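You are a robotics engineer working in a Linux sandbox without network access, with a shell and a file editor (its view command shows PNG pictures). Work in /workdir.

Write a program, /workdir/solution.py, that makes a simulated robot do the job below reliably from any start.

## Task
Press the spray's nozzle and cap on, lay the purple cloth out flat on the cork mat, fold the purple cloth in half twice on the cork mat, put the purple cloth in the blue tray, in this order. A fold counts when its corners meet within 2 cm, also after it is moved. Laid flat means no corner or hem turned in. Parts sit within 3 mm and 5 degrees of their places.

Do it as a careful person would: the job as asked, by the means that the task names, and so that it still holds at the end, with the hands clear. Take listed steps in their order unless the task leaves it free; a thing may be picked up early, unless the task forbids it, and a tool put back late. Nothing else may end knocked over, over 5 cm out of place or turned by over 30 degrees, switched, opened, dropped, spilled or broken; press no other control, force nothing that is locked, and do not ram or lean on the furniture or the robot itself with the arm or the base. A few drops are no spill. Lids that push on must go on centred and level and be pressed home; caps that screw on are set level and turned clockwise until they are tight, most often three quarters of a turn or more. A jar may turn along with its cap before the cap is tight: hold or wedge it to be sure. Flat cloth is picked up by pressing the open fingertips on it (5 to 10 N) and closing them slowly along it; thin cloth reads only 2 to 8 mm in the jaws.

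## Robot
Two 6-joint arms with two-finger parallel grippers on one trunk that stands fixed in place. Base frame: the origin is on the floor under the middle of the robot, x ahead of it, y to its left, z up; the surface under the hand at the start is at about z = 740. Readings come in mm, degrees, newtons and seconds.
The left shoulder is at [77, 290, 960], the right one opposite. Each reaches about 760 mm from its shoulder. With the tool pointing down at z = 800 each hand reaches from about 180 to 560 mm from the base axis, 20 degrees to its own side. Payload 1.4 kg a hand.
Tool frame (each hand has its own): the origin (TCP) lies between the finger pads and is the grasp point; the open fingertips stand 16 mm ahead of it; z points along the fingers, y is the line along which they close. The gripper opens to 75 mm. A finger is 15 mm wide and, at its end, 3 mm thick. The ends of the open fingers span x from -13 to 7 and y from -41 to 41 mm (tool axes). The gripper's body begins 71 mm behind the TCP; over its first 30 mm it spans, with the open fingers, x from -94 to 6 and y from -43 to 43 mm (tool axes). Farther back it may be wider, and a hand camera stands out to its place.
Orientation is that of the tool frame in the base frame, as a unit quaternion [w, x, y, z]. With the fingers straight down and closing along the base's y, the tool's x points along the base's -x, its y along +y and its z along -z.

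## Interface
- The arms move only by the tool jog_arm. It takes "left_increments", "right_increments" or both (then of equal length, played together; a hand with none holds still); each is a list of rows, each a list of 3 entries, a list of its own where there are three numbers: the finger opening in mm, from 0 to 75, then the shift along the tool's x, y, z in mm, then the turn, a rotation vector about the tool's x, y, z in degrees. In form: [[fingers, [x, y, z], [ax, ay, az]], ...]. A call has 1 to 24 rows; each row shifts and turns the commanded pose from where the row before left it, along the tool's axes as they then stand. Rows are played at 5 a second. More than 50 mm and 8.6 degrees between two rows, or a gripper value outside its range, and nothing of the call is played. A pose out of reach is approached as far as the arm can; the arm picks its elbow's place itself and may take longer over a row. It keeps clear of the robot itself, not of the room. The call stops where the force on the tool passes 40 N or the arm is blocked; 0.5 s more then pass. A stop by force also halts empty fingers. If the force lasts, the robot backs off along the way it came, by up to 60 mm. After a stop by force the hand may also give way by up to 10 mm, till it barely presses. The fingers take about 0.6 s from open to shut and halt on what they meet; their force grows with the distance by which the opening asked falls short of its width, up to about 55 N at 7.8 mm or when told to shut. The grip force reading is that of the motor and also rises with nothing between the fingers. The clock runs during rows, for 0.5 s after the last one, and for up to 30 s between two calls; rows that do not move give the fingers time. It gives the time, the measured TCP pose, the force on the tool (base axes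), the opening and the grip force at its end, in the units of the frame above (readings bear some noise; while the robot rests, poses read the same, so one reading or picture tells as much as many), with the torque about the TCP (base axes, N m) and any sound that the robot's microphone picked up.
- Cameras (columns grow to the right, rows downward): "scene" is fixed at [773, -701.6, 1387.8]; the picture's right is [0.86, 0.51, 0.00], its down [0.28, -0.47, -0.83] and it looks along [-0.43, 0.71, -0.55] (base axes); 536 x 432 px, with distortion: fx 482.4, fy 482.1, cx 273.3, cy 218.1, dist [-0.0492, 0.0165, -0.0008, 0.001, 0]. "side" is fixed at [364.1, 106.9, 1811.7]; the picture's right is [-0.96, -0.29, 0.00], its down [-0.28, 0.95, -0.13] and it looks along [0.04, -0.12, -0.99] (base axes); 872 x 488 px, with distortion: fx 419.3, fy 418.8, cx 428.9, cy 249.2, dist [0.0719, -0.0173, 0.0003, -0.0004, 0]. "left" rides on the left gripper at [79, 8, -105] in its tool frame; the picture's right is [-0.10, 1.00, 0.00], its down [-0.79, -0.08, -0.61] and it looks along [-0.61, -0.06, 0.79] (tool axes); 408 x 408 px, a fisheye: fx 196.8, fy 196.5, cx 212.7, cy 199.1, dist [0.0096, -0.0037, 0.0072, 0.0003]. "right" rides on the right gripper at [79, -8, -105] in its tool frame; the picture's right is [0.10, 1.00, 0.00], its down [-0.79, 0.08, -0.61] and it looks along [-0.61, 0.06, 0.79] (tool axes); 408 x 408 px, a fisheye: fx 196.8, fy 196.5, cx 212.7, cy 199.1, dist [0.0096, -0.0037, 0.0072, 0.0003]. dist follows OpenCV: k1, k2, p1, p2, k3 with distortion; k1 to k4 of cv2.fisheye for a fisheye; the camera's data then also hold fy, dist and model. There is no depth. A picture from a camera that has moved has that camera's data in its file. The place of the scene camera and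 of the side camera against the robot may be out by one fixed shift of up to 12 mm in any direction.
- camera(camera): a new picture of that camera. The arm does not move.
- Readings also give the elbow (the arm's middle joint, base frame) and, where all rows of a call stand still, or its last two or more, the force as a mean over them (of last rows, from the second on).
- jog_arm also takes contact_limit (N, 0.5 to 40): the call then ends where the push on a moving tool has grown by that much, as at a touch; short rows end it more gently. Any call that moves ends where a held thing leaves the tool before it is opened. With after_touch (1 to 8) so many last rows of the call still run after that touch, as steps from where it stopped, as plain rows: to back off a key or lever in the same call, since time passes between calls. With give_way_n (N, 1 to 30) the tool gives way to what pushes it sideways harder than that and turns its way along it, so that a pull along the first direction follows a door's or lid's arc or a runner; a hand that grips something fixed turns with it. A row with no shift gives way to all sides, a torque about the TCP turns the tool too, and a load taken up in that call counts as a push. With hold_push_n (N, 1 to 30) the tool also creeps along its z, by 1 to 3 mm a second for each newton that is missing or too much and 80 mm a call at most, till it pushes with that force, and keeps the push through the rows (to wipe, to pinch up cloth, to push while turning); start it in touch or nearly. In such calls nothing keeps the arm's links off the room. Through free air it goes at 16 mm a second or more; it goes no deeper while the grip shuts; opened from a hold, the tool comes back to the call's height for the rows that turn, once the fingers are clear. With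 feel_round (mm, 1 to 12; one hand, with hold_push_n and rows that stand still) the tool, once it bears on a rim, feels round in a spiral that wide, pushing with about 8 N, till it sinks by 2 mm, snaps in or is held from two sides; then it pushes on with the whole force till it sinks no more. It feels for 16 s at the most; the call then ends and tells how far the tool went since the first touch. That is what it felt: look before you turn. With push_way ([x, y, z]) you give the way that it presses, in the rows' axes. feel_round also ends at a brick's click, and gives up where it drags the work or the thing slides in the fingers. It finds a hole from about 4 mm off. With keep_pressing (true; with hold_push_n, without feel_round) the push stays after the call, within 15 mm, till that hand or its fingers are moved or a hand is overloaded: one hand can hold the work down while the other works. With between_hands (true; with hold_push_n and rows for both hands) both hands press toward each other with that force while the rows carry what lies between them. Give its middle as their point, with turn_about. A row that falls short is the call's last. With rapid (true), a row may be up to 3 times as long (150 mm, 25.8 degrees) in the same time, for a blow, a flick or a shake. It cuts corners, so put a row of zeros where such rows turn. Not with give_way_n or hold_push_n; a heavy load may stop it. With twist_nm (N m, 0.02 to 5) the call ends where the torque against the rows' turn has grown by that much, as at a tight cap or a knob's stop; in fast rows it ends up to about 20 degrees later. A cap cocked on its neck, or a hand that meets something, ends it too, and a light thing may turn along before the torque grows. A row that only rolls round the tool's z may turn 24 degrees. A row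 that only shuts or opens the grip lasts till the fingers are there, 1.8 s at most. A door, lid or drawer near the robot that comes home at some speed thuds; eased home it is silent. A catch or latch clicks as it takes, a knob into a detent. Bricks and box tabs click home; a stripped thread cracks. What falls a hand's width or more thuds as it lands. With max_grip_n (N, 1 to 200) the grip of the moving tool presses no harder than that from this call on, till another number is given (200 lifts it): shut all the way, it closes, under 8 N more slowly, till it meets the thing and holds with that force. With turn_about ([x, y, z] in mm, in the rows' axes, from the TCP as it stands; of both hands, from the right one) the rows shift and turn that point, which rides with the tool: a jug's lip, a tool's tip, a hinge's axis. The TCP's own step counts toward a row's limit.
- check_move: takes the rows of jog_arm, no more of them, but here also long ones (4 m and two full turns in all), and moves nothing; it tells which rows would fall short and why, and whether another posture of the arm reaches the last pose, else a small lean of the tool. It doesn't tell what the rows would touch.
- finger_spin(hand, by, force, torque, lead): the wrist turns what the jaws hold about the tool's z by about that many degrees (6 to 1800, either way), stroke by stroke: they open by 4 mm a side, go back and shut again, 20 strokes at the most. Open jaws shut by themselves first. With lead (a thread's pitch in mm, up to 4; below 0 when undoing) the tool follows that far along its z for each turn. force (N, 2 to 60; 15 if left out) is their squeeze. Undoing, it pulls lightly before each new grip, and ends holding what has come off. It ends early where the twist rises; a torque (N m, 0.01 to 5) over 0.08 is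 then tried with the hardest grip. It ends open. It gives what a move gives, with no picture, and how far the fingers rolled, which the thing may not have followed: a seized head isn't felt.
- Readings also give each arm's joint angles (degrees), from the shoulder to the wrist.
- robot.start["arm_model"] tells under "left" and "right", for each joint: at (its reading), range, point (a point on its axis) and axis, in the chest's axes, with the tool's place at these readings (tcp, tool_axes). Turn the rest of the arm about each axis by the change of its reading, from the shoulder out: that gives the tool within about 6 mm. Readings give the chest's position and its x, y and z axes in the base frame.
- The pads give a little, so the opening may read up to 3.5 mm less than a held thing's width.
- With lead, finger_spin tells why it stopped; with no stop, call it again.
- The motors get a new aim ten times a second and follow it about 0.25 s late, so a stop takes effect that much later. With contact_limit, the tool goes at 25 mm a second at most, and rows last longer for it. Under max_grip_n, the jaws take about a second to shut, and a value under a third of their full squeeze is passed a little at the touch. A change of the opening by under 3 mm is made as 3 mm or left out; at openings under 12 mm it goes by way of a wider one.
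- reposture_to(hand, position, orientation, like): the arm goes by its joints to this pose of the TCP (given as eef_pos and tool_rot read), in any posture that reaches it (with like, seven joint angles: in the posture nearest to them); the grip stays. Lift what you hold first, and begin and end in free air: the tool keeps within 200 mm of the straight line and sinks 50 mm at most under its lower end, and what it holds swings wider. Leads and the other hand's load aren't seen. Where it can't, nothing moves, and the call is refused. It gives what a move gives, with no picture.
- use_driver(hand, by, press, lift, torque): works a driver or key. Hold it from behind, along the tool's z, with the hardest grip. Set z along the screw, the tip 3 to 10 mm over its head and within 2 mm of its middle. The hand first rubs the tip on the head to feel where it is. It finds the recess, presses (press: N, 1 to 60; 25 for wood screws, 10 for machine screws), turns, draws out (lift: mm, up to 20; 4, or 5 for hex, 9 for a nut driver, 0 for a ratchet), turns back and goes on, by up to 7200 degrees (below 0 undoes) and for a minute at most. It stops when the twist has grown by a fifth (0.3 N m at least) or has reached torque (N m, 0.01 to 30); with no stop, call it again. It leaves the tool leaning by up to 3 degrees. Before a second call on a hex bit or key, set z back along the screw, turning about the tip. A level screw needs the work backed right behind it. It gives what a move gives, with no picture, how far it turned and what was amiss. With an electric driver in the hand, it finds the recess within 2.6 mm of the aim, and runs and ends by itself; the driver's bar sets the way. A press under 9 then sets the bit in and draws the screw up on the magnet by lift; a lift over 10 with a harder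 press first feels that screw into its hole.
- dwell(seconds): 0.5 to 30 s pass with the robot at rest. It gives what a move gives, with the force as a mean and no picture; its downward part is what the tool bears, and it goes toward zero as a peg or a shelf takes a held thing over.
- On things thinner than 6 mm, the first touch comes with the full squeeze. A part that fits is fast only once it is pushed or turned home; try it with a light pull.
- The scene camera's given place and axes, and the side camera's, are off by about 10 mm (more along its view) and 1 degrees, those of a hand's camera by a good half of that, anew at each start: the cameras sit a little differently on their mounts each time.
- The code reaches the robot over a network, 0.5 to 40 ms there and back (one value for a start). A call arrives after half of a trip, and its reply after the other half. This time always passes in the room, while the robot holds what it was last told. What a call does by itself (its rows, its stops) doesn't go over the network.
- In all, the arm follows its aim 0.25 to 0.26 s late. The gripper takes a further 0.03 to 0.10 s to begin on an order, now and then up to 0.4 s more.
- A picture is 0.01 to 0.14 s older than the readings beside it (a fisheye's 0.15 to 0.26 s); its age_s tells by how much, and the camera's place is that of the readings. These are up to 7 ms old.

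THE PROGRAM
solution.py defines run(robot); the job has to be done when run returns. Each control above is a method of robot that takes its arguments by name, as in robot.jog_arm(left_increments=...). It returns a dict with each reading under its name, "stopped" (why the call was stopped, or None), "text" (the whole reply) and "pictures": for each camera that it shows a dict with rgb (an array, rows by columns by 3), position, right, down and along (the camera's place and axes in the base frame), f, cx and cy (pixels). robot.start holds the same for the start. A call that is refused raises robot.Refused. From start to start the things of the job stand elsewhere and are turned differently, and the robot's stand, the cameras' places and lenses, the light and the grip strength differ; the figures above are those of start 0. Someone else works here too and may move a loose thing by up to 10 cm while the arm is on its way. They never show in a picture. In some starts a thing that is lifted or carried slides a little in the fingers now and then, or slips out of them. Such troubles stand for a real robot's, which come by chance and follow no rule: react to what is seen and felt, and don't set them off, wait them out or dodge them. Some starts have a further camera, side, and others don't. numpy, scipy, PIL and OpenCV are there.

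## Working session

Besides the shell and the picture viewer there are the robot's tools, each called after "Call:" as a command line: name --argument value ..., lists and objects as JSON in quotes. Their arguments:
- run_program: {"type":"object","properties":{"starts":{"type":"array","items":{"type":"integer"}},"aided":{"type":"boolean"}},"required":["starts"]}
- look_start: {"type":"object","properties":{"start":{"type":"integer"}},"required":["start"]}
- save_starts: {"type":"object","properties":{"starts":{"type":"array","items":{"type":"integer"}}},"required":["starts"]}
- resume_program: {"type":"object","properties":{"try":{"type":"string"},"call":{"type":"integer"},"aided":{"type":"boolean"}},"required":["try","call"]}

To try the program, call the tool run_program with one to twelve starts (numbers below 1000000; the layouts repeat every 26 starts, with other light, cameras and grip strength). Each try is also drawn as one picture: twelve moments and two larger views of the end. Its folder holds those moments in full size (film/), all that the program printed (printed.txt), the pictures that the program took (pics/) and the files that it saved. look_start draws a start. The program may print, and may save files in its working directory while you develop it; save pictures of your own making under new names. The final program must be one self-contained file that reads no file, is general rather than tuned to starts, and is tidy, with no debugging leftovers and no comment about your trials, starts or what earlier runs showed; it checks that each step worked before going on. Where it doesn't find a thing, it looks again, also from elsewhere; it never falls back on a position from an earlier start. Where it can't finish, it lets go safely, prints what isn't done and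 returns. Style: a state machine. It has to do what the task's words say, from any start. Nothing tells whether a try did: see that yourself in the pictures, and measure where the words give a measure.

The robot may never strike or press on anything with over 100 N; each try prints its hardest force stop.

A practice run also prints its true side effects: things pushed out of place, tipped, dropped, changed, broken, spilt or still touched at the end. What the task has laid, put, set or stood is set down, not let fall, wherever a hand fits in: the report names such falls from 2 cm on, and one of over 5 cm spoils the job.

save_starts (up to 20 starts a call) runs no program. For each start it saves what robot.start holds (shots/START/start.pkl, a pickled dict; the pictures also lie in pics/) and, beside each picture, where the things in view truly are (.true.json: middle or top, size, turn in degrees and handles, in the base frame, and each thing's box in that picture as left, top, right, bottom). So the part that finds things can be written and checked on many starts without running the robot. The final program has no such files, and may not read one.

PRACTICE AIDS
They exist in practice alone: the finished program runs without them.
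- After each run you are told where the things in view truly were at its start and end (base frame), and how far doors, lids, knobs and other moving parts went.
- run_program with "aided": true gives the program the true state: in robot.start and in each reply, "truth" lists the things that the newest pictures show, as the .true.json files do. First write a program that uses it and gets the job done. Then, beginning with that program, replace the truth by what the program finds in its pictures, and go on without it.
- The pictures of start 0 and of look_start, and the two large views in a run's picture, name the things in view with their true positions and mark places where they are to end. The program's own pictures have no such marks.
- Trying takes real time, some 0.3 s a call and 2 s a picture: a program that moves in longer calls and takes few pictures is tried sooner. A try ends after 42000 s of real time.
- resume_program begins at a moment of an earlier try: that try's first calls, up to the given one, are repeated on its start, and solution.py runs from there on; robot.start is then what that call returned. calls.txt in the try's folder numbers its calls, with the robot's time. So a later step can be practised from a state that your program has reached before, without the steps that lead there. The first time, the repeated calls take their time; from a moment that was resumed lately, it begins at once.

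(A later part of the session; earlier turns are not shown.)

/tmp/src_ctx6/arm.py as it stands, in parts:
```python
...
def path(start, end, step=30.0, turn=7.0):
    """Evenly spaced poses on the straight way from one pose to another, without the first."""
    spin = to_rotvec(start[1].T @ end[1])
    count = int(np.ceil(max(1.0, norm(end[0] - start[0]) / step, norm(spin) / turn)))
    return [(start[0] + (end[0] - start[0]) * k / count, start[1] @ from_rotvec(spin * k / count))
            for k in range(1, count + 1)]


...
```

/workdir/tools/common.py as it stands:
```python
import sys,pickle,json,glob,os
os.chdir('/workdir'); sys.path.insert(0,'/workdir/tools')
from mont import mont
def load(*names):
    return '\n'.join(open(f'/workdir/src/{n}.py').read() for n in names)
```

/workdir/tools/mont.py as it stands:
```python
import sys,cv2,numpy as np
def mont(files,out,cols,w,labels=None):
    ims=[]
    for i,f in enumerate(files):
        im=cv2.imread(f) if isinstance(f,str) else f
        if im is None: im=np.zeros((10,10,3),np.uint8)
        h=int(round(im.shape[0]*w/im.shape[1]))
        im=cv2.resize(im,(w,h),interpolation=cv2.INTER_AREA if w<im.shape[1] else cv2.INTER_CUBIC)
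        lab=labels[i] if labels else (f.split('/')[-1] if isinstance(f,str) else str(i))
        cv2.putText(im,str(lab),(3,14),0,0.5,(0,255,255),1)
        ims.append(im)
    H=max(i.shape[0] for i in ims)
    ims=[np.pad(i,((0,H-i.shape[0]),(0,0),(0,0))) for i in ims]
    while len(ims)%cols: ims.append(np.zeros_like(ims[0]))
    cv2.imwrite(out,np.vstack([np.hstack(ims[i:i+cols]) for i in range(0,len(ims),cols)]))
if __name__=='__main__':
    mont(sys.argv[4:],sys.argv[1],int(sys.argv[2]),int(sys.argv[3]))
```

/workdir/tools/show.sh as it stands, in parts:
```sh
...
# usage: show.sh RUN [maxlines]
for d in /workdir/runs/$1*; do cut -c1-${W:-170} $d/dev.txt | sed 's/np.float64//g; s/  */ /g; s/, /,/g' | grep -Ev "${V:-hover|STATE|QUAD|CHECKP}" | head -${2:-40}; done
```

Call:
run_program --starts '[0,2,3,6,9,10,13,18]' --aided true

```text
start 0: the program ran to its end; ended at 623 s after 354 calls; force stops 0; side effects: none; picture: runs/037_start0/film.png
truly, at the start (base frame, mm): screen spray bottle middle [486.0, -245.0, 797.0], turned -74.0 degrees; black spray nozzle middle [389.0, -268.0, 748.0], turned 77.0 degrees; teal spray cap middle [341.0, -250.0, 753.0], turned 71.0 degrees; purple cloth middle [371.0, 322.0, 759.0], its own corners [[451.0, 321.0, 743.0], [423.0, 248.0, 741.0], [302.0, 335.0, 741.0], [381.0, 419.0, 741.0]], 24% lying open; cork mat top [438.0, -20.0, 743.0], turned -90.0 degrees; blue tray top [633.0, 310.0, 744.0], turned -90.0 degrees; new display middle [391.0, -406.0, 755.0], turned -90.0 degrees; cracked display middle [458.0, -557.0, 775.0], turned -90.0 degrees; blue keypad cover middle [458.0, -583.0, 777.0], turned -90.0 degrees; small parts board middle [463.0, -406.0, 746.0], turned -90.0 degrees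; red scrap tray middle [463.0, -751.0, 752.0], turned -90.0 degrees
truly, at the end (base frame, mm): screen spray bottle middle [486.0, -245.0, 797.0], turned -74.0 degrees; black spray nozzle middle [389.0, -268.0, 748.0], turned 77.0 degrees; teal spray cap middle [341.0, -250.0, 753.0], turned 71.0 degrees; purple cloth middle [445.0, -22.0, 745.0], its own corners [[294.0, -159.0, 744.0], [318.0, 115.0, 764.0], [596.0, 121.0, 748.0], [570.0, -159.0, 744.0]], 99% lying open; cork mat top [438.0, -20.0, 743.0], turned -90.0 degrees; blue tray top [633.0, 313.0, 744.0], turned -90.0 degrees; blue tray middle [633.0, 313.0, 755.0], turned -90.0 degrees; small parts board middle [463.0, -406.0, 746.0], turned -90.0 degrees; new display middle [391.0, -406.0, 755.0], turned -90.0 degrees; cracked display middle [458.0, -557.0, 775.0], turned -90.0 degrees

start 2: the program ran to its end; ended at 645 s after 362 calls; force stops 0; side effects: none; picture: runs/037_start2/film.png
truly, at the start (base frame, mm): screen spray bottle middle [296.0, -282.0, 797.0], turned -51.0 degrees; black spray nozzle middle [410.0, -270.0, 748.0], turned 41.0 degrees; teal spray cap middle [606.0, -227.0, 753.0], turned -101.0 degrees; purple cloth middle [356.0, 263.0, 757.0], its own corners [[438.0, 274.0, 742.0], [401.0, 203.0, 741.0], [280.0, 263.0, 741.0], [301.0, 387.0, 741.0]], 32% lying open; cork mat top [388.0, -20.0, 743.0], turned -90.0 degrees; blue tray top [583.0, 310.0, 744.0], turned -90.0 degrees; new display middle [341.0, -406.0, 755.0], turned -90.0 degrees; cracked display middle [408.0, -557.0, 775.0], turned -90.0 degrees; blue keypad cover middle [408.0, -583.0, 777.0], turned -90.0 degrees; small parts board middle [413.0, -406.0, 746.0], turned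 -90.0 degrees; blue tray middle [583.0, 310.0, 755.0], turned -90.0 degrees; red scrap tray middle [413.0, -751.0, 752.0], turned -90.0 degrees; keypad cellphone leaflet middle [647.0, -583.0, 873.0], turned -90.0 degrees
truly, at the end (base frame, mm): screen spray bottle middle [296.0, -282.0, 797.0], turned -51.0 degrees; black spray nozzle middle [410.0, -270.0, 748.0], turned 41.0 degrees; teal spray cap middle [606.0, -227.0, 753.0], turned -101.0 degrees; purple cloth middle [409.0, -14.0, 747.0], its own corners [[546.0, -171.0, 751.0], [295.0, -131.0, 744.0], [331.0, 130.0, 744.0], [552.0, 119.0, 744.0]], 89% lying open; cork mat top [388.0, -20.0, 743.0], turned -90.0 degrees; blue tray top [583.0, 310.0, 744.0], turned -90.0 degrees; blue tray middle [583.0, 310.0, 755.0], turned -90.0 degrees; small parts board middle [413.0, -406.0, 746.0], turned -90.0 degrees; new display middle [341.0, -406.0, 755.0], turned -90.0 degrees; keypad cellphone leaflet middle [647.0, -583.0, 873.0], turned -90.0 degrees

start 3: the program ran to its end; ended at 627 s after 371 calls; force stops 0; side effects: none; picture: runs/037_start3/film.png
truly, at the start (base frame, mm): screen spray bottle middle [352.0, -407.0, 797.0], turned -98.0 degrees; black spray nozzle middle [435.0, -234.0, 748.0], turned -66.0 degrees; teal spray cap middle [425.0, -281.0, 753.0], turned -25.0 degrees; purple cloth middle [435.0, 336.0, 760.0], its own corners [[512.0, 374.0, 743.0], [502.0, 288.0, 742.0], [373.0, 289.0, 741.0], [401.0, 379.0, 793.0]], 24% lying open; cork mat top [488.0, -20.0, 743.0], turned -90.0 degrees; blue tray top [683.0, 310.0, 744.0], turned -90.0 degrees; new display middle [441.0, -406.0, 755.0], turned -90.0 degrees; cracked display middle [508.0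, -557.0, 775.0], turned -90.0 degrees; blue keypad cover middle [508.0, -583.0, 777.0], turned -90.0 degrees; small parts board middle [513.0, -406.0, 746.0], turned -90.0 degrees
truly, at the end (base frame, mm): screen spray bottle middle [352.0, -407.0, 797.0], turned -98.0 degrees; black spray nozzle middle [435.0, -234.0, 748.0], turned -66.0 degrees; teal spray cap middle [425.0, -281.0, 753.0], turned -25.0 degrees; purple cloth middle [443.0, -37.0, 757.0], its own corners [[441.0, 20.0, 763.0], [481.0, -153.0, 746.0], [482.0, 89.0, 744.0], [469.0, -137.0, 744.0]], 24% lying open; cork mat top [488.0, -20.0, 743.0], turned -90.0 degrees; blue tray top [683.0, 310.0, 744.0], turned -90.0 degrees; new display middle [441.0, -406.0, 755.0], turned -90.0 degrees; small parts board middle [513.0, -406.0, 746.0], turned -90.0 degrees; cracked display middle [508.0, -557.0, 775.0], turned -90.0 degrees; blue keypad cover middle [508.0, -583.0, 777.0], turned -90.0 degrees

start 6: the program ran to its end; ended at 650 s after 423 calls; force stops 0; side effects: none; picture: runs/037_start6/film.png
truly, at the start (base frame, mm): screen spray bottle middle [599.0, -309.0, 797.0], turned 13.0 degrees; black spray nozzle middle [357.0, -319.0, 748.0], turned -60.0 degrees; teal spray cap middle [430.0, -328.0, 753.0], turned -111.0 degrees; purple cloth middle [398.0, 292.0, 759.0], its own corners [[478.0, 321.0, 741.0], [451.0, 239.0, 742.0], [314.0, 256.0, 741.0], [339.0, 386.0, 741.0]], 28% lying open; cork mat top [438.0, -70.0, 743.0], turned -90.0 degrees; blue tray top [633.0, 260.0, 744.0], turned -90.0 degrees; new display middle [391.0, -456.0, 755.0], turned -90.0 degrees; cracked display middle [458.0, -607.0, 775.0], turned -90.0 degrees;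 small parts board middle [463.0, -456.0, 746.0], turned -90.0 degrees; blue keypad cover middle [458.0, -633.0, 777.0], turned -90.0 degrees
truly, at the end (base frame, mm): screen spray bottle middle [599.0, -309.0, 797.0], turned 13.0 degrees; black spray nozzle middle [357.0, -319.0, 748.0], turned -60.0 degrees; teal spray cap middle [430.0, -328.0, 753.0], turned -111.0 degrees; purple cloth middle [390.0, 103.0, 751.0], its own corners [[589.0, 123.0, 744.0], [352.0, 147.0, 765.0], [214.0, 121.0, 707.0], [357.0, 84.0, 744.0]], 38% lying open; cork mat top [438.0, -70.0, 743.0], turned -90.0 degrees; blue tray top [633.0, 260.0, 744.0], turned -90.0 degrees; blue tray middle [633.0, 260.0, 755.0], turned -90.0 degrees; small parts board middle [463.0, -456.0, 746.0], turned -90.0 degrees; new display middle [391.0, -456.0, 755.0], turned -90.0 degrees; cracked display middle [458.0, -607.0, 775.0], turned -90.0 degrees; keypad cellphone leaflet middle [697.0, -633.0, 873.0], turned -90.0 degrees

start 9: the program ran to its end; ended at 681 s after 404 calls; force stops 0; side effects: none; picture: runs/037_start9/film.png
truly, at the start (base frame, mm): screen spray bottle middle [411.0, -402.0, 797.0], turned 3.0 degrees; black spray nozzle middle [370.0, -285.0, 748.0], turned 41.0 degrees; teal spray cap middle [592.0, -337.0, 753.0], turned -72.0 degrees; purple cloth middle [469.0, 280.0, 760.0], its own corners [[550.0, 273.0, 742.0], [493.0, 208.0, 741.0], [391.0, 303.0, 741.0], [492.0, 371.0, 741.0]], 26% lying open; cork mat top [538.0, -70.0, 743.0], turned -90.0 degrees; blue tray top [733.0, 260.0, 744.0], turned -90.0 degrees; new display middle [491.0, -456.0, 755.0], turned -90.0 degrees; cracked display middle [558.0, -607.0, 775.0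], turned -90.0 degrees; blue keypad cover middle [558.0, -633.0, 777.0], turned -90.0 degrees; small parts board middle [563.0, -456.0, 746.0], turned -90.0 degrees
truly, at the end (base frame, mm): screen spray bottle middle [411.0, -402.0, 797.0], turned 3.0 degrees; black spray nozzle middle [370.0, -285.0, 748.0], turned 41.0 degrees; teal spray cap middle [592.0, -337.0, 753.0], turned -72.0 degrees; purple cloth middle [440.0, 9.0, 751.0], its own corners [[523.0, -57.0, 744.0], [505.0, -48.0, 750.0], [523.0, -15.0, 766.0], [507.0, -23.0, 769.0]], 27% lying open; cork mat top [538.0, -70.0, 743.0], turned -90.0 degrees; blue tray top [733.0, 260.0, 744.0], turned -90.0 degrees; blue tray middle [733.0, 260.0, 755.0], turned -90.0 degrees; new display middle [491.0, -456.0, 755.0], turned -90.0 degrees; small parts board middle [563.0, -456.0, 746.0], turned -90.0 degrees

start 10: the program ran to its end; ended at 642 s after 371 calls; force stops 0; side effects: none; picture: runs/037_start10/film.png
truly, at the start (base frame, mm): screen spray bottle middle [462.0, -277.0, 797.0], turned -55.0 degrees; black spray nozzle middle [406.0, -268.0, 748.0], turned -148.0 degrees; teal spray cap middle [629.0, -252.0, 753.0], turned 48.0 degrees; purple cloth middle [473.0, 343.0, 759.0], its own corners [[556.0, 360.0, 741.0], [523.0, 282.0, 742.0], [387.0, 318.0, 741.0], [416.0, 461.0, 741.0]], 31% lying open; cork mat top [538.0, -20.0, 743.0], turned -90.0 degrees; blue tray top [733.0, 310.0, 744.0], turned -90.0 degrees; new display middle [491.0, -406.0, 755.0], turned -90.0 degrees; cracked display middle [558.0, -557.0, 775.0], turned -90.0 degrees; blue keypad cover middle [558.0, -583.0, 777.0], turned -90.0 degrees; small parts board middle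 [563.0, -406.0, 746.0], turned -90.0 degrees
truly, at the end (base frame, mm): screen spray bottle middle [462.0, -277.0, 797.0], turned -55.0 degrees; black spray nozzle middle [406.0, -268.0, 748.0], turned -148.0 degrees; teal spray cap middle [629.0, -252.0, 753.0], turned 48.0 degrees; purple cloth middle [520.0, -2.0, 747.0], its own corners [[664.0, -146.0, 746.0], [402.0, -112.0, 744.0], [383.0, 141.0, 753.0], [660.0, 132.0, 744.0]], 88% lying open; cork mat top [538.0, -20.0, 743.0], turned -90.0 degrees; blue tray top [733.0, 310.0, 744.0], turned -90.0 degrees; blue tray middle [733.0, 310.0, 755.0], turned -90.0 degrees; small parts board middle [563.0, -406.0, 746.0], turned -90.0 degrees; new display middle [491.0, -406.0, 755.0], turned -90.0 degrees; cracked display middle [558.0, -557.0, 775.0], turned -90.0 degrees; blue keypad cover middle [558.0, -583.0, 777.0], turned -90.0 degrees

start 13: the program ran to its end; ended at 601 s after 372 calls; force stops 0; side effects: none; picture: runs/037_start13/film.png
truly, at the start (base frame, mm): screen spray bottle middle [483.0, -340.0, 797.0], turned -126.0 degrees; black spray nozzle middle [547.0, -359.0, 748.0], turned -7.0 degrees; teal spray cap middle [553.0, -301.0, 753.0], turned 38.0 degrees; purple cloth middle [456.0, 293.0, 760.0], its own corners [[522.0, 349.0, 742.0], [541.0, 237.0, 744.0], [377.0, 265.0, 741.0], [452.0, 407.0, 747.0]], 26% lying open; cork mat top [488.0, -70.0, 743.0], turned -90.0 degrees; blue tray top [683.0, 260.0, 744.0], turned -90.0 degrees; new display middle [441.0, -456.0, 755.0], turned -90.0 degrees; cracked display middle [508.0, -607.0, 775.0], turned -90.0 degrees; small parts board middle [513.0, -456.0, 746.0], turned -90.0 degrees;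 blue keypad cover middle [508.0, -633.0, 777.0], turned -90.0 degrees
truly, at the end (base frame, mm): screen spray bottle middle [483.0, -340.0, 797.0], turned -126.0 degrees; black spray nozzle middle [547.0, -359.0, 748.0], turned -7.0 degrees; teal spray cap middle [553.0, -301.0, 753.0], turned 38.0 degrees; purple cloth middle [534.0, -94.0, 749.0], its own corners [[382.0, 30.0, 749.0], [463.0, -219.0, 744.0], [552.0, -205.0, 758.0], [594.0, 62.0, 760.0]], 70% lying open; cork mat top [488.0, -70.0, 743.0], turned -90.0 degrees; blue tray top [685.0, 264.0, 744.0], turned -91.0 degrees; new display middle [441.0, -456.0, 755.0], turned -90.0 degrees; small parts board middle [513.0, -456.0, 746.0], turned -90.0 degrees; blue tray middle [685.0, 264.0, 755.0], turned -91.0 degrees

start 18: the program ran to its end; ended at 634 s after 401 calls; force stops 0; side effects: none; picture: runs/037_start18/film.png
truly, at the start (base frame, mm): screen spray bottle middle [549.0, -191.0, 797.0], turned 0.0 degrees; black spray nozzle middle [313.0, -230.0, 748.0], turned 25.0 degrees; teal spray cap middle [471.0, -260.0, 753.0], turned 61.0 degrees; purple cloth middle [378.0, 318.0, 758.0], its own corners [[451.0, 365.0, 742.0], [455.0, 282.0, 743.0], [313.0, 261.0, 741.0], [305.0, 397.0, 741.0]], 29% lying open; cork mat top [438.0, 30.0, 743.0], turned -90.0 degrees; blue tray top [633.0, 360.0, 744.0], turned -90.0 degrees; new display middle [391.0, -356.0, 755.0], turned -90.0 degrees; cracked display middle [458.0, -507.0, 775.0], turned -90.0 degrees; blue keypad cover middle [458.0, -533.0, 777.0], turned -90.0 degrees; small parts board middle [463.0, -356.0, 746.0], turned -90.0 degrees; red scrap tray middle [463.0, -701.0, 752.0], turned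 -90.0 degrees
truly, at the end (base frame, mm): screen spray bottle middle [549.0, -191.0, 797.0], turned 0.0 degrees; black spray nozzle middle [313.0, -230.0, 748.0], turned 25.0 degrees; teal spray cap middle [471.0, -260.0, 753.0], turned 61.0 degrees; purple cloth middle [416.0, 114.0, 749.0], its own corners [[511.0, 48.0, 750.0], [485.0, 81.0, 763.0], [500.0, 86.0, 744.0], [497.0, 79.0, 744.0]], 29% lying open; cork mat top [438.0, 30.0, 743.0], turned -90.0 degrees; blue tray top [633.0, 360.0, 744.0], turned -90.0 degrees; blue tray middle [633.0, 360.0, 755.0], turned -90.0 degrees; new display middle [391.0, -356.0, 755.0], turned -90.0 degrees; small parts board middle [463.0, -356.0, 746.0], turned -90.0 degrees; cracked display middle [458.0, -507.0, 775.0], turned -90.0 degrees; blue keypad cover middle [458.0, -533.0, 777.0], turned -90.0 degrees
```

```bash
cd /workdir; for d in runs/037*; do echo "== $d"; grep -E "TRUE look|FAILED|MISS|PRINT|DONE|fetch" $d/dev.txt | sed -E 's/^\[[0-9]+\] +//; s/TRUE look ([0-9.]+).*/\1/; s/STATE //' | tr '\n' ';' | cut -c1-700; echo; done
```

```text
== runs/037_start0
0.24;fetch_cloth 67.3;0.4;0.68;0.85;0.85;0.97;0.94;0.96;FAILED the fingers did not get the cloth;0.93;0.95;

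== runs/037_start10
0.31;fetch_cloth 67.5;0.39;0.48;0.81;0.91;0.96;0.9;0.97;0.89;0.86;

== runs/037_start13
0.26;fetch_cloth 62.7;0.27;0.32;0.28;0.39;0.51;0.41;0.55;0.74;0.7;

== runs/037_start18
0.29;fetch_cloth 65.2;0.45;0.67;0.85;0.9;0.95;0.95;0.96;0.94;MISS1 [[2,3],[1,0]] ['[-7,7,6]', '[-8,19,7]'];

== runs/037_start2
0.32;fetch_cloth 66.6;0.29;0.42;0.82;0.79;0.84;0.84;0.82;0.95;0.83;

== runs/037_start3
0.24;fetch_cloth 65.8;0.47;FAILED the fingers did not get the cloth;0.47;0.47;0.78;FAILED the fingers did not get the cloth;0.82;FAILED the fingers did not get the cloth;0.8;FAILED the fingers did not get the cloth;0.77;0.86;FAILED the fingers did not get the cloth;0.81;FAILED the cloth was not carried all the way (it left the fingers);0.41;0.38;FAILED the fingers did not get the cloth;0.39;fetch_cloth 595.0;

== runs/037_start6
0.28;fetch_cloth 67.8;0.42;0.98;0.98;0.99;MISS1 [[0,3],[1,2]] ['[-4,2,-1]', '[-3,5,4]'];MISS2 fold2 max 34 first ['[11,27,0]', '[-2,7,6]'] second ['[-15,-25,8]', '[-2,-5,2]'];MISS2 tray max 23 first ['[14,16,-3]', '[-2,4,5]'] second ['[-16,-14,9]', '[0,-2,1]'];DONE 470.6;PRINT again: laying it out again;0.26;fetch_cloth 478.7;0.24;FAILED the cloth is not where it was seen;0.24;0.3;

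== runs/037_start9
0.26;fetch_cloth 61.4;0.3;0.45;0.44;0.68;0.93;0.91;0.92;0.97;MISS1 [[1,0],[2,3]] ['[-4,-6,13]', '[17,-20,6]'];
```

```bash
cd /workdir && cat tools/tops.py; for s in 0 10 2 18; do grep -E "QUAD look|TRUE look|choose|laid" runs/037_start$s/dev.txt | sed -E 's/^\[[0-9]+\] +//; s/  +/ /g' | tail -16 | cut -c1-140; break; done
```

```text
# usage: tops.py RUN cols width [glob] : one row of top views for each start of the run
from common import *
import numpy as np
cols=int(sys.argv[2]); fs=[];lab=[]
for run in sorted(glob.glob('runs/'+sys.argv[1]+'*'),key=lambda r:int(r.split('start')[1])):
    f=sorted(glob.glob(run+'/'+(sys.argv[4] if len(sys.argv)>4 else 'top_*.png')))
    if os.environ.get('SEL'): f=eval('f'+os.environ['SEL'])
    l=[run.split('start')[1]+' '+x[-8:-4] for x in f]
    while len(f)%cols and not os.environ.get('PACK'): f.append(np.zeros((10,10,3),np.uint8));l.append('')
    fs+=f;lab+=l
mont(fs,'view/t.png',cols,int(sys.argv[3]),lab)
choose 32 [(1, 27), (2, 26)]
laid 1.0 8.47 211.34 244.79 [((-16, 15), (-14, 15)), ((-30, 27), (-29, 25))]
spy laid [[308, 166, 744], [574, 125, 744], [577, -129, 751], [310, -100, 744]]
QUAD look area 0.94 sides [288.7 286.3 292.2 290.9] gaps [23.5 0.8 6.6 8.7] wob 17.7
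TRUE look 0.96 top 758.0 sides [283. 281. 284. 261.] z [ 1. 10. 6. 1.]
choose 13 [(0, 28), (1, 25)]
QUAD look area 0.92 sides [296.2 277.9 282.1 288.9] gaps [24.1 5.2 3.8 11.6] wob 16.6
TRUE look 0.93 top 759.0 sides [265. 270. 292. 271.] z [ 1. 15. 2. 1.]
choose 25 [(1, 24), (0, 28)]
laid -1.0 -94.38 216.53 265.58 [((71, 22), (67, 20)), ((168, 31), (142, 15))]
spy laid [[333, -113, 753], [341, 120, 774], [582, 175, 744], [605, -120, 744]]
QUAD look area 0.93 sides [293.9 295.9 281. 284.3] gaps [15.5 15.8 6.4 25.3] wob 18.1
TRUE look 0.95 top 763.0 sides [251. 265. 294. 280.] z [ 1. 20. 1. 1.]
choose 21 [(2, 29), (3, 32)]
laid 1.0 7.22 220.28 254.16 [((29, 17), (29, 15)), ((-14, 27), (-14, 25))]
spy laid [[301, -156, 744], [323, 124, 764], [596, 124, 766], [582, -124, 744]]
```

```bash
cd /workdir && python3 - <<'EOF'
import sys,glob; sys.path.insert(0,'tools')
from common import *
fs=[];lab=[]
for s in (0,10,2,18):
    f=sorted(glob.glob(f'runs/037_start{s}/top_*.png'))[3:9]; fs+=f; lab+=[f'{s}']*len(f)
mont(fs,'view/t.png',6,1800,lab)
EOF
```

```text
(no output)
```

View /workdir/view/t.png

```text
read_image /workdir/view/t.png failed: ret.returncode=1, ret.stderr=b'convert: the picture is 10800x6600 pixels; each side may be at most 4096\n'
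```

```bash
cd /workdir && python3 - <<'EOF'
import sys,glob; sys.path.insert(0,'tools')
from common import *
fs=[];lab=[]
for s in (0,10,2,18):
    f=sorted(glob.glob(f'runs/037_start{s}/top_*.png'))[3:9]; fs+=f; lab+=[f'{s}']*len(f)
mont(fs,'view/t.png',6,300,lab)
EOF
```

```text
(no output)
```

View /workdir/view/t.png

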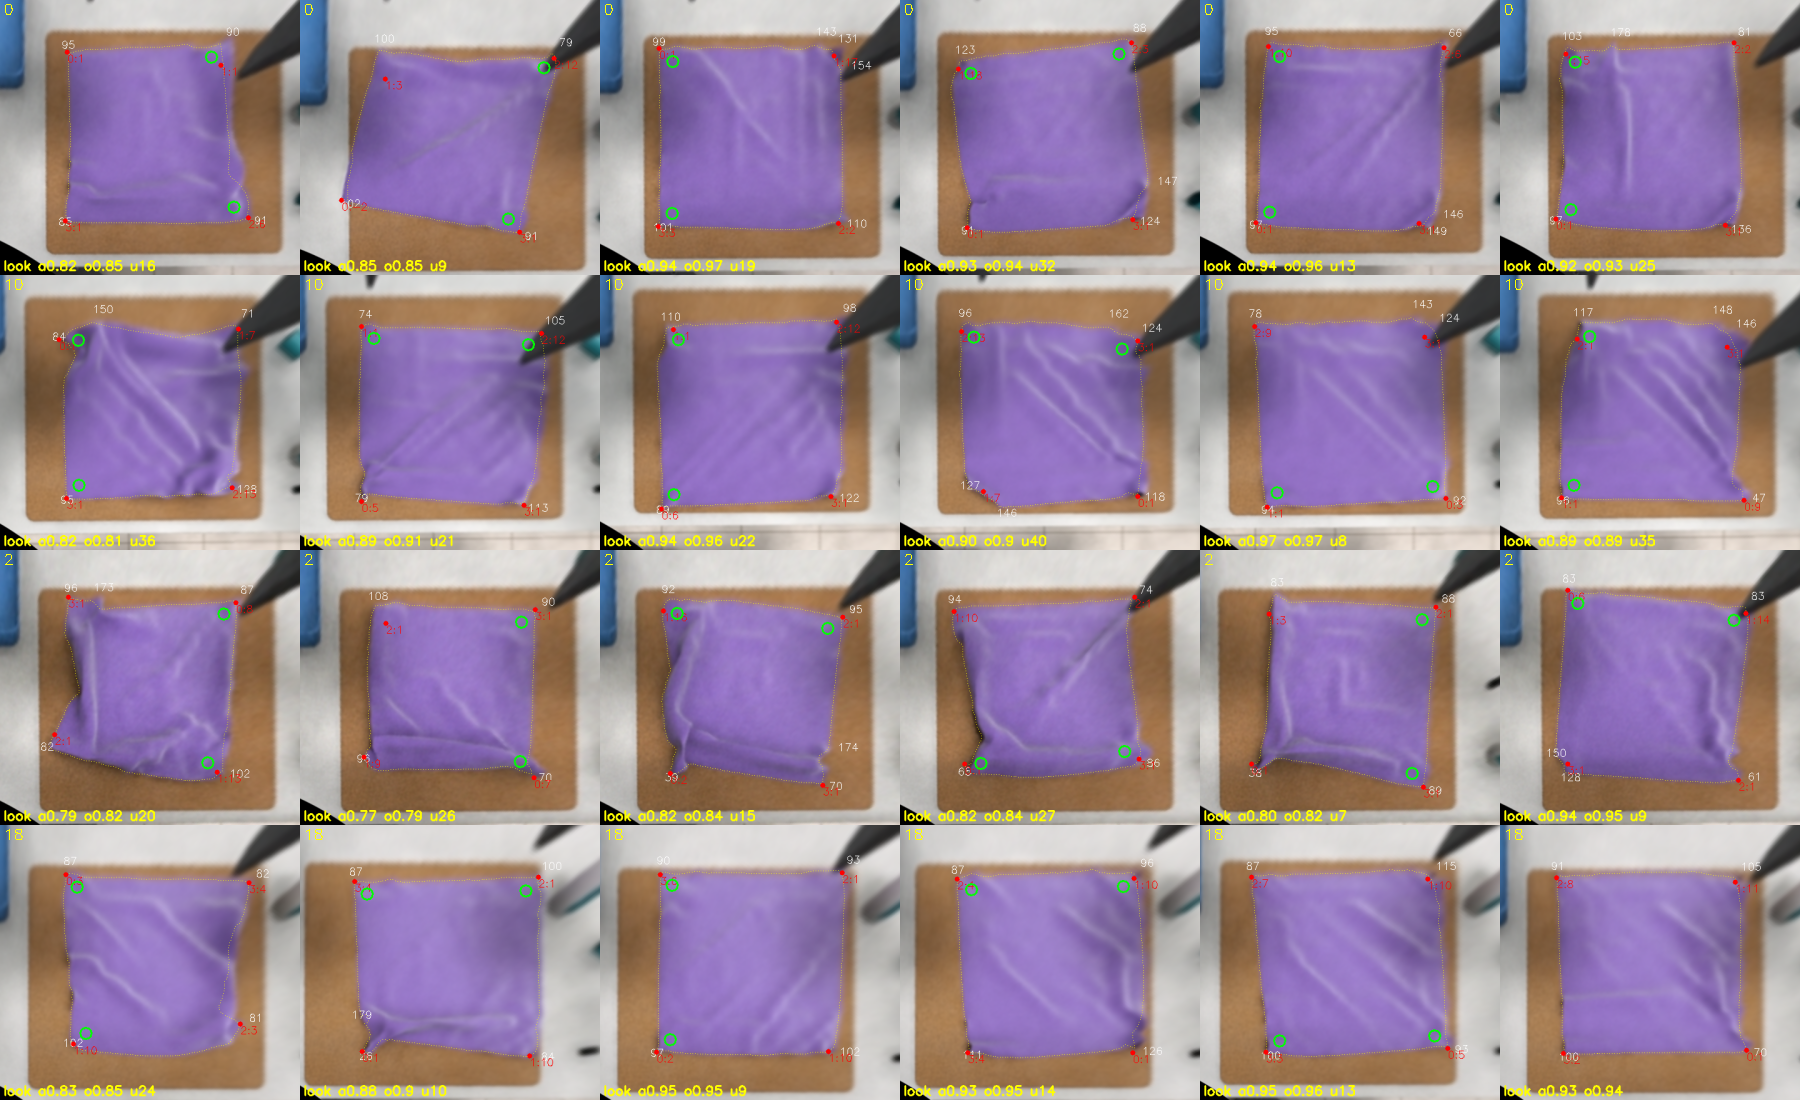

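```bash
cd /workdir && grep -E "pinch|FAILED" runs/037_start3/dev.txt | sed -E 's/np.float64//g; s/  +/ /g; s/, /,/g' | cut -c1-130 | head -12; for s in 0 6 13 9; do grep -E "pinch" runs/037_start$s/dev.txt | grep -oE "\], [0-9.]+," | tr -d '],\n'; echo; done; sed -n '/STATE fold_first/,/DONE/p' runs/037_start6/dev.txt | grep -vE "hover|CHECKP|TRUE|STATE|tray \[" | sed -E 's/np.float64//g; s/  +/ /g; s/, /,/g; s/^\[[0-9]+\] //' | cut -c1-150
```

```text
[69] pinch [('l',[-2.5,-0.3,-3.1],8.7,(6.95))]
[89] pinch [('l',[2.6,-15.6,-0.4],1.7,(6.2)),('r',[5.9,11.8,1.5],2.5,(8.3))]
[91] FAILED the fingers did not get the cloth
[108] pinch [('l',[-0.7,-12.4,0.0],3.4,(5.3)),('r',[11.8,10.1,1.5],3.1,(6.8))]
[148] pinch [('l',[3.5,-5.0,-0.4],2.2,(8.9)),('r',[-7.6,7.3,-0.1],3.4,(8.0))]
[182] pinch [('l',[12.0,-0.8,2.0],0.6,(0.2)),('r',[-0.5,8.3,-2.2],2.5,(4.9))]
[184] FAILED the fingers did not get the cloth
[201] pinch [('l',[11.1,-0.8,1.1],0.6,(4.3)),('r',[-3.7,7.7,-1.7],2.5,(5.0))]
[203] FAILED the fingers did not get the cloth
[220] pinch [('l',[12.3,-2.9,1.9],1.7,(0.2)),('r',[-4.8,7.0,-1.3],2.8,(3.7))]
[222] FAILED the fingers did not get the cloth
[239] pinch [('l',[-2.7,-4.7,-0.4],3.1,(3.0)),('r',[15.7,5.3,-0.8],2.2,(5.8))]
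 8.9 3.8 3.0 2.3 2.5 4.4 2.7 2.5 2.3 2.5 3.2 2.7 2.5 1.5 2.1 3.0 2.3 1.9 2.3
 3.1 2.3 2.6 2.3 2.3 2.3 2.9 4.4 2.1 5.2 2.3 2.1
 3.8 2.6 3.5 2.0 12.5 2.9 4.9 2.9 5.5 2.0 8.7 2.3 4.9 3.5 2.9 4.1 3.2
 5.5 7.0 3.1 9.4 3.5 3.9 2.3 2.3 9.0 2.7 2.7 2.3 2.0 2.7 2.0
halves left 151.5 150.0 [140,140,-149,-153][-6,280,281,-6]
halves right 144.5 151.0 [139,139,-150,-154][-274,12,13,-275]
halves left 117.0 130.5 [112,127,-132,-131][-23,268,278,-16]
E1 left -15.0 w 2.9 (-86,21)
halves left 121.5 131.0 [115,129,-129,-133][-22,267,278,-10]
E1 left -11.0 w 2.9 (-86,21)
halves left 120.0 127.0 [114,128,-130,-128][-24,266,277,-14]
E1 left -8.5 w 2.6 (-86,21)
halves right 129.5 131.5 [115,129,-129,-127][-284,5,16,-275]
E1 right 4.5 w 2.3 (93,21)
halves right 128.0 134.0 [112,127,-129,-131][-283,6,20,-273]
E1 right 0.5 w 2.3 (94,21)
lay 0 along [-23,-18,-10,-9] out [146,-138,-145,142] z [20,17,10,11] w [2.6,2.3]
lay 1 along [-88,-93,-90,-91] out [145,-141,-145,141] z [1,7,1,1] w [2.6,2.3]
lay 0 along [-131,-127,-130,-135] out [144,-143,-148,142] z [2,5,1,3] w [2.6,2.3]
QUAD fold1 area 0.51 sides [151.2 296.4 149. 297.9] gaps [2.4 3.4 4.1 3. ] wob 2.7
MISS1 [[0,3],[1,2]] ['[-4,2,-1]','[-3,5,4]']
halves left 146.5 149.0 [143,-144,-149,141][54,57,60,58]
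halves left 132.5 139.5 [130,-135,-137,132][51,58,60,57]
E2 0 -4.5 w 3.9 (0,30)
halves left 120.5 126.5 [118,-120,-122,124][29,29,31,28]
E2 1 -3.5 w 3.6 (-1,30)
lay 12 along [30,-9,0,17] out [46,59,56,45] z [63,58,48,48] w [3.4]
lay 0 along [-32,-78,-76,-61] out [67,51,53,57] z [5,7,1,1] w [3.4]
lay 2 along [-98,-120,-126,-121] out [60,37,39,42] z [4,11,6,4] w [3.6]
QUAD fold2 area 0.25 sides [145.5 141.9 162.1 148.6] gaps [7.7 9.8 7.6 6.6] wob 7.3
MISS2 fold2 max 34 first ['[11,27,0]','[-2,7,6]'] second ['[-15,-25,8]','[-2,-5,2]']
rake 1 along [-97,-119,-126,-123] out [85,66,66,69] z [3,12,4,3] w [3.9]
tow 2 along [-120,-120,-125,-125] out [-12,-40,-46,-41] z [4,11,5,4] w [3.6]
tow 2 along [-123,-131,-137,-135] out [16,-7,-11,-7] z [2,12,6,4] w [3.6]
tow 6 along [-121,-135,-139,-137] out [70,54,55,55] z [4,13,9,7] w [3.9]
QUAD tray area 0.24 sides [131. 138.5 156.4 153.9] gaps [3. 4.1 0.2 8.2] wob 8.0
MISS2 tray max 23 first ['[14,16,-3]','[-2,4,5]'] second ['[-16,-14,9]','[0,-2,1]']
DONE 470.6
```

```bash
cd /workdir && cat tools/seq.py | head -20; tools/py tools/seq.py 037_start6 5 380 'close|lay|tow|rake' 
```

```text
# usage: seq.py RUN cols width [tags regex] : tagged scene pictures (cropped about the cloth) and top views, in call order
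exec(open('/workdir/tools/ck.py').read())
import re
S,mat=shots(sys.argv[1]); out=[]
for v in S:
    if v.tag and re.search(sys.argv[4] if len(sys.argv)>4 else '.',v.tag):
        if v.fisheye: out.append((v.n,cv2.resize(v.bgr[110:270,125:285],None,fx=3,fy=3,interpolation=cv2.INTER_CUBIC),v.tag)); continue
        m=purple(v.image)>.5; b=blobs(m,100)
        if not b: continue
        ys,xs=np.nonzero(b[0]); u,w=int(xs.mean()),int(ys.mean()); h=85
        im=cv2.copyMakeBorder(v.bgr,h,h,h,h,0)[w:w+2*h,u:u+2*h]; out.append((v.n,cv2.resize(im,None,fx=3,fy=3,interpolation=cv2.INTER_CUBIC),v.tag))
for f in glob.glob(glob.glob('runs/'+sys.argv[1])[0]+'/top_*.png'): out.append((int(f[-8:-4]),cv2.imread(f)[:,20:460],''))
out.sort(key=lambda o:o[0]); out=eval('out'+os.environ.get('SEL',''))
mont([o[1] for o in out],'view/a.png',int(sys.argv[2]),int(sys.argv[3]),[f'{o[0]} {o[2]}' for o in out])
```

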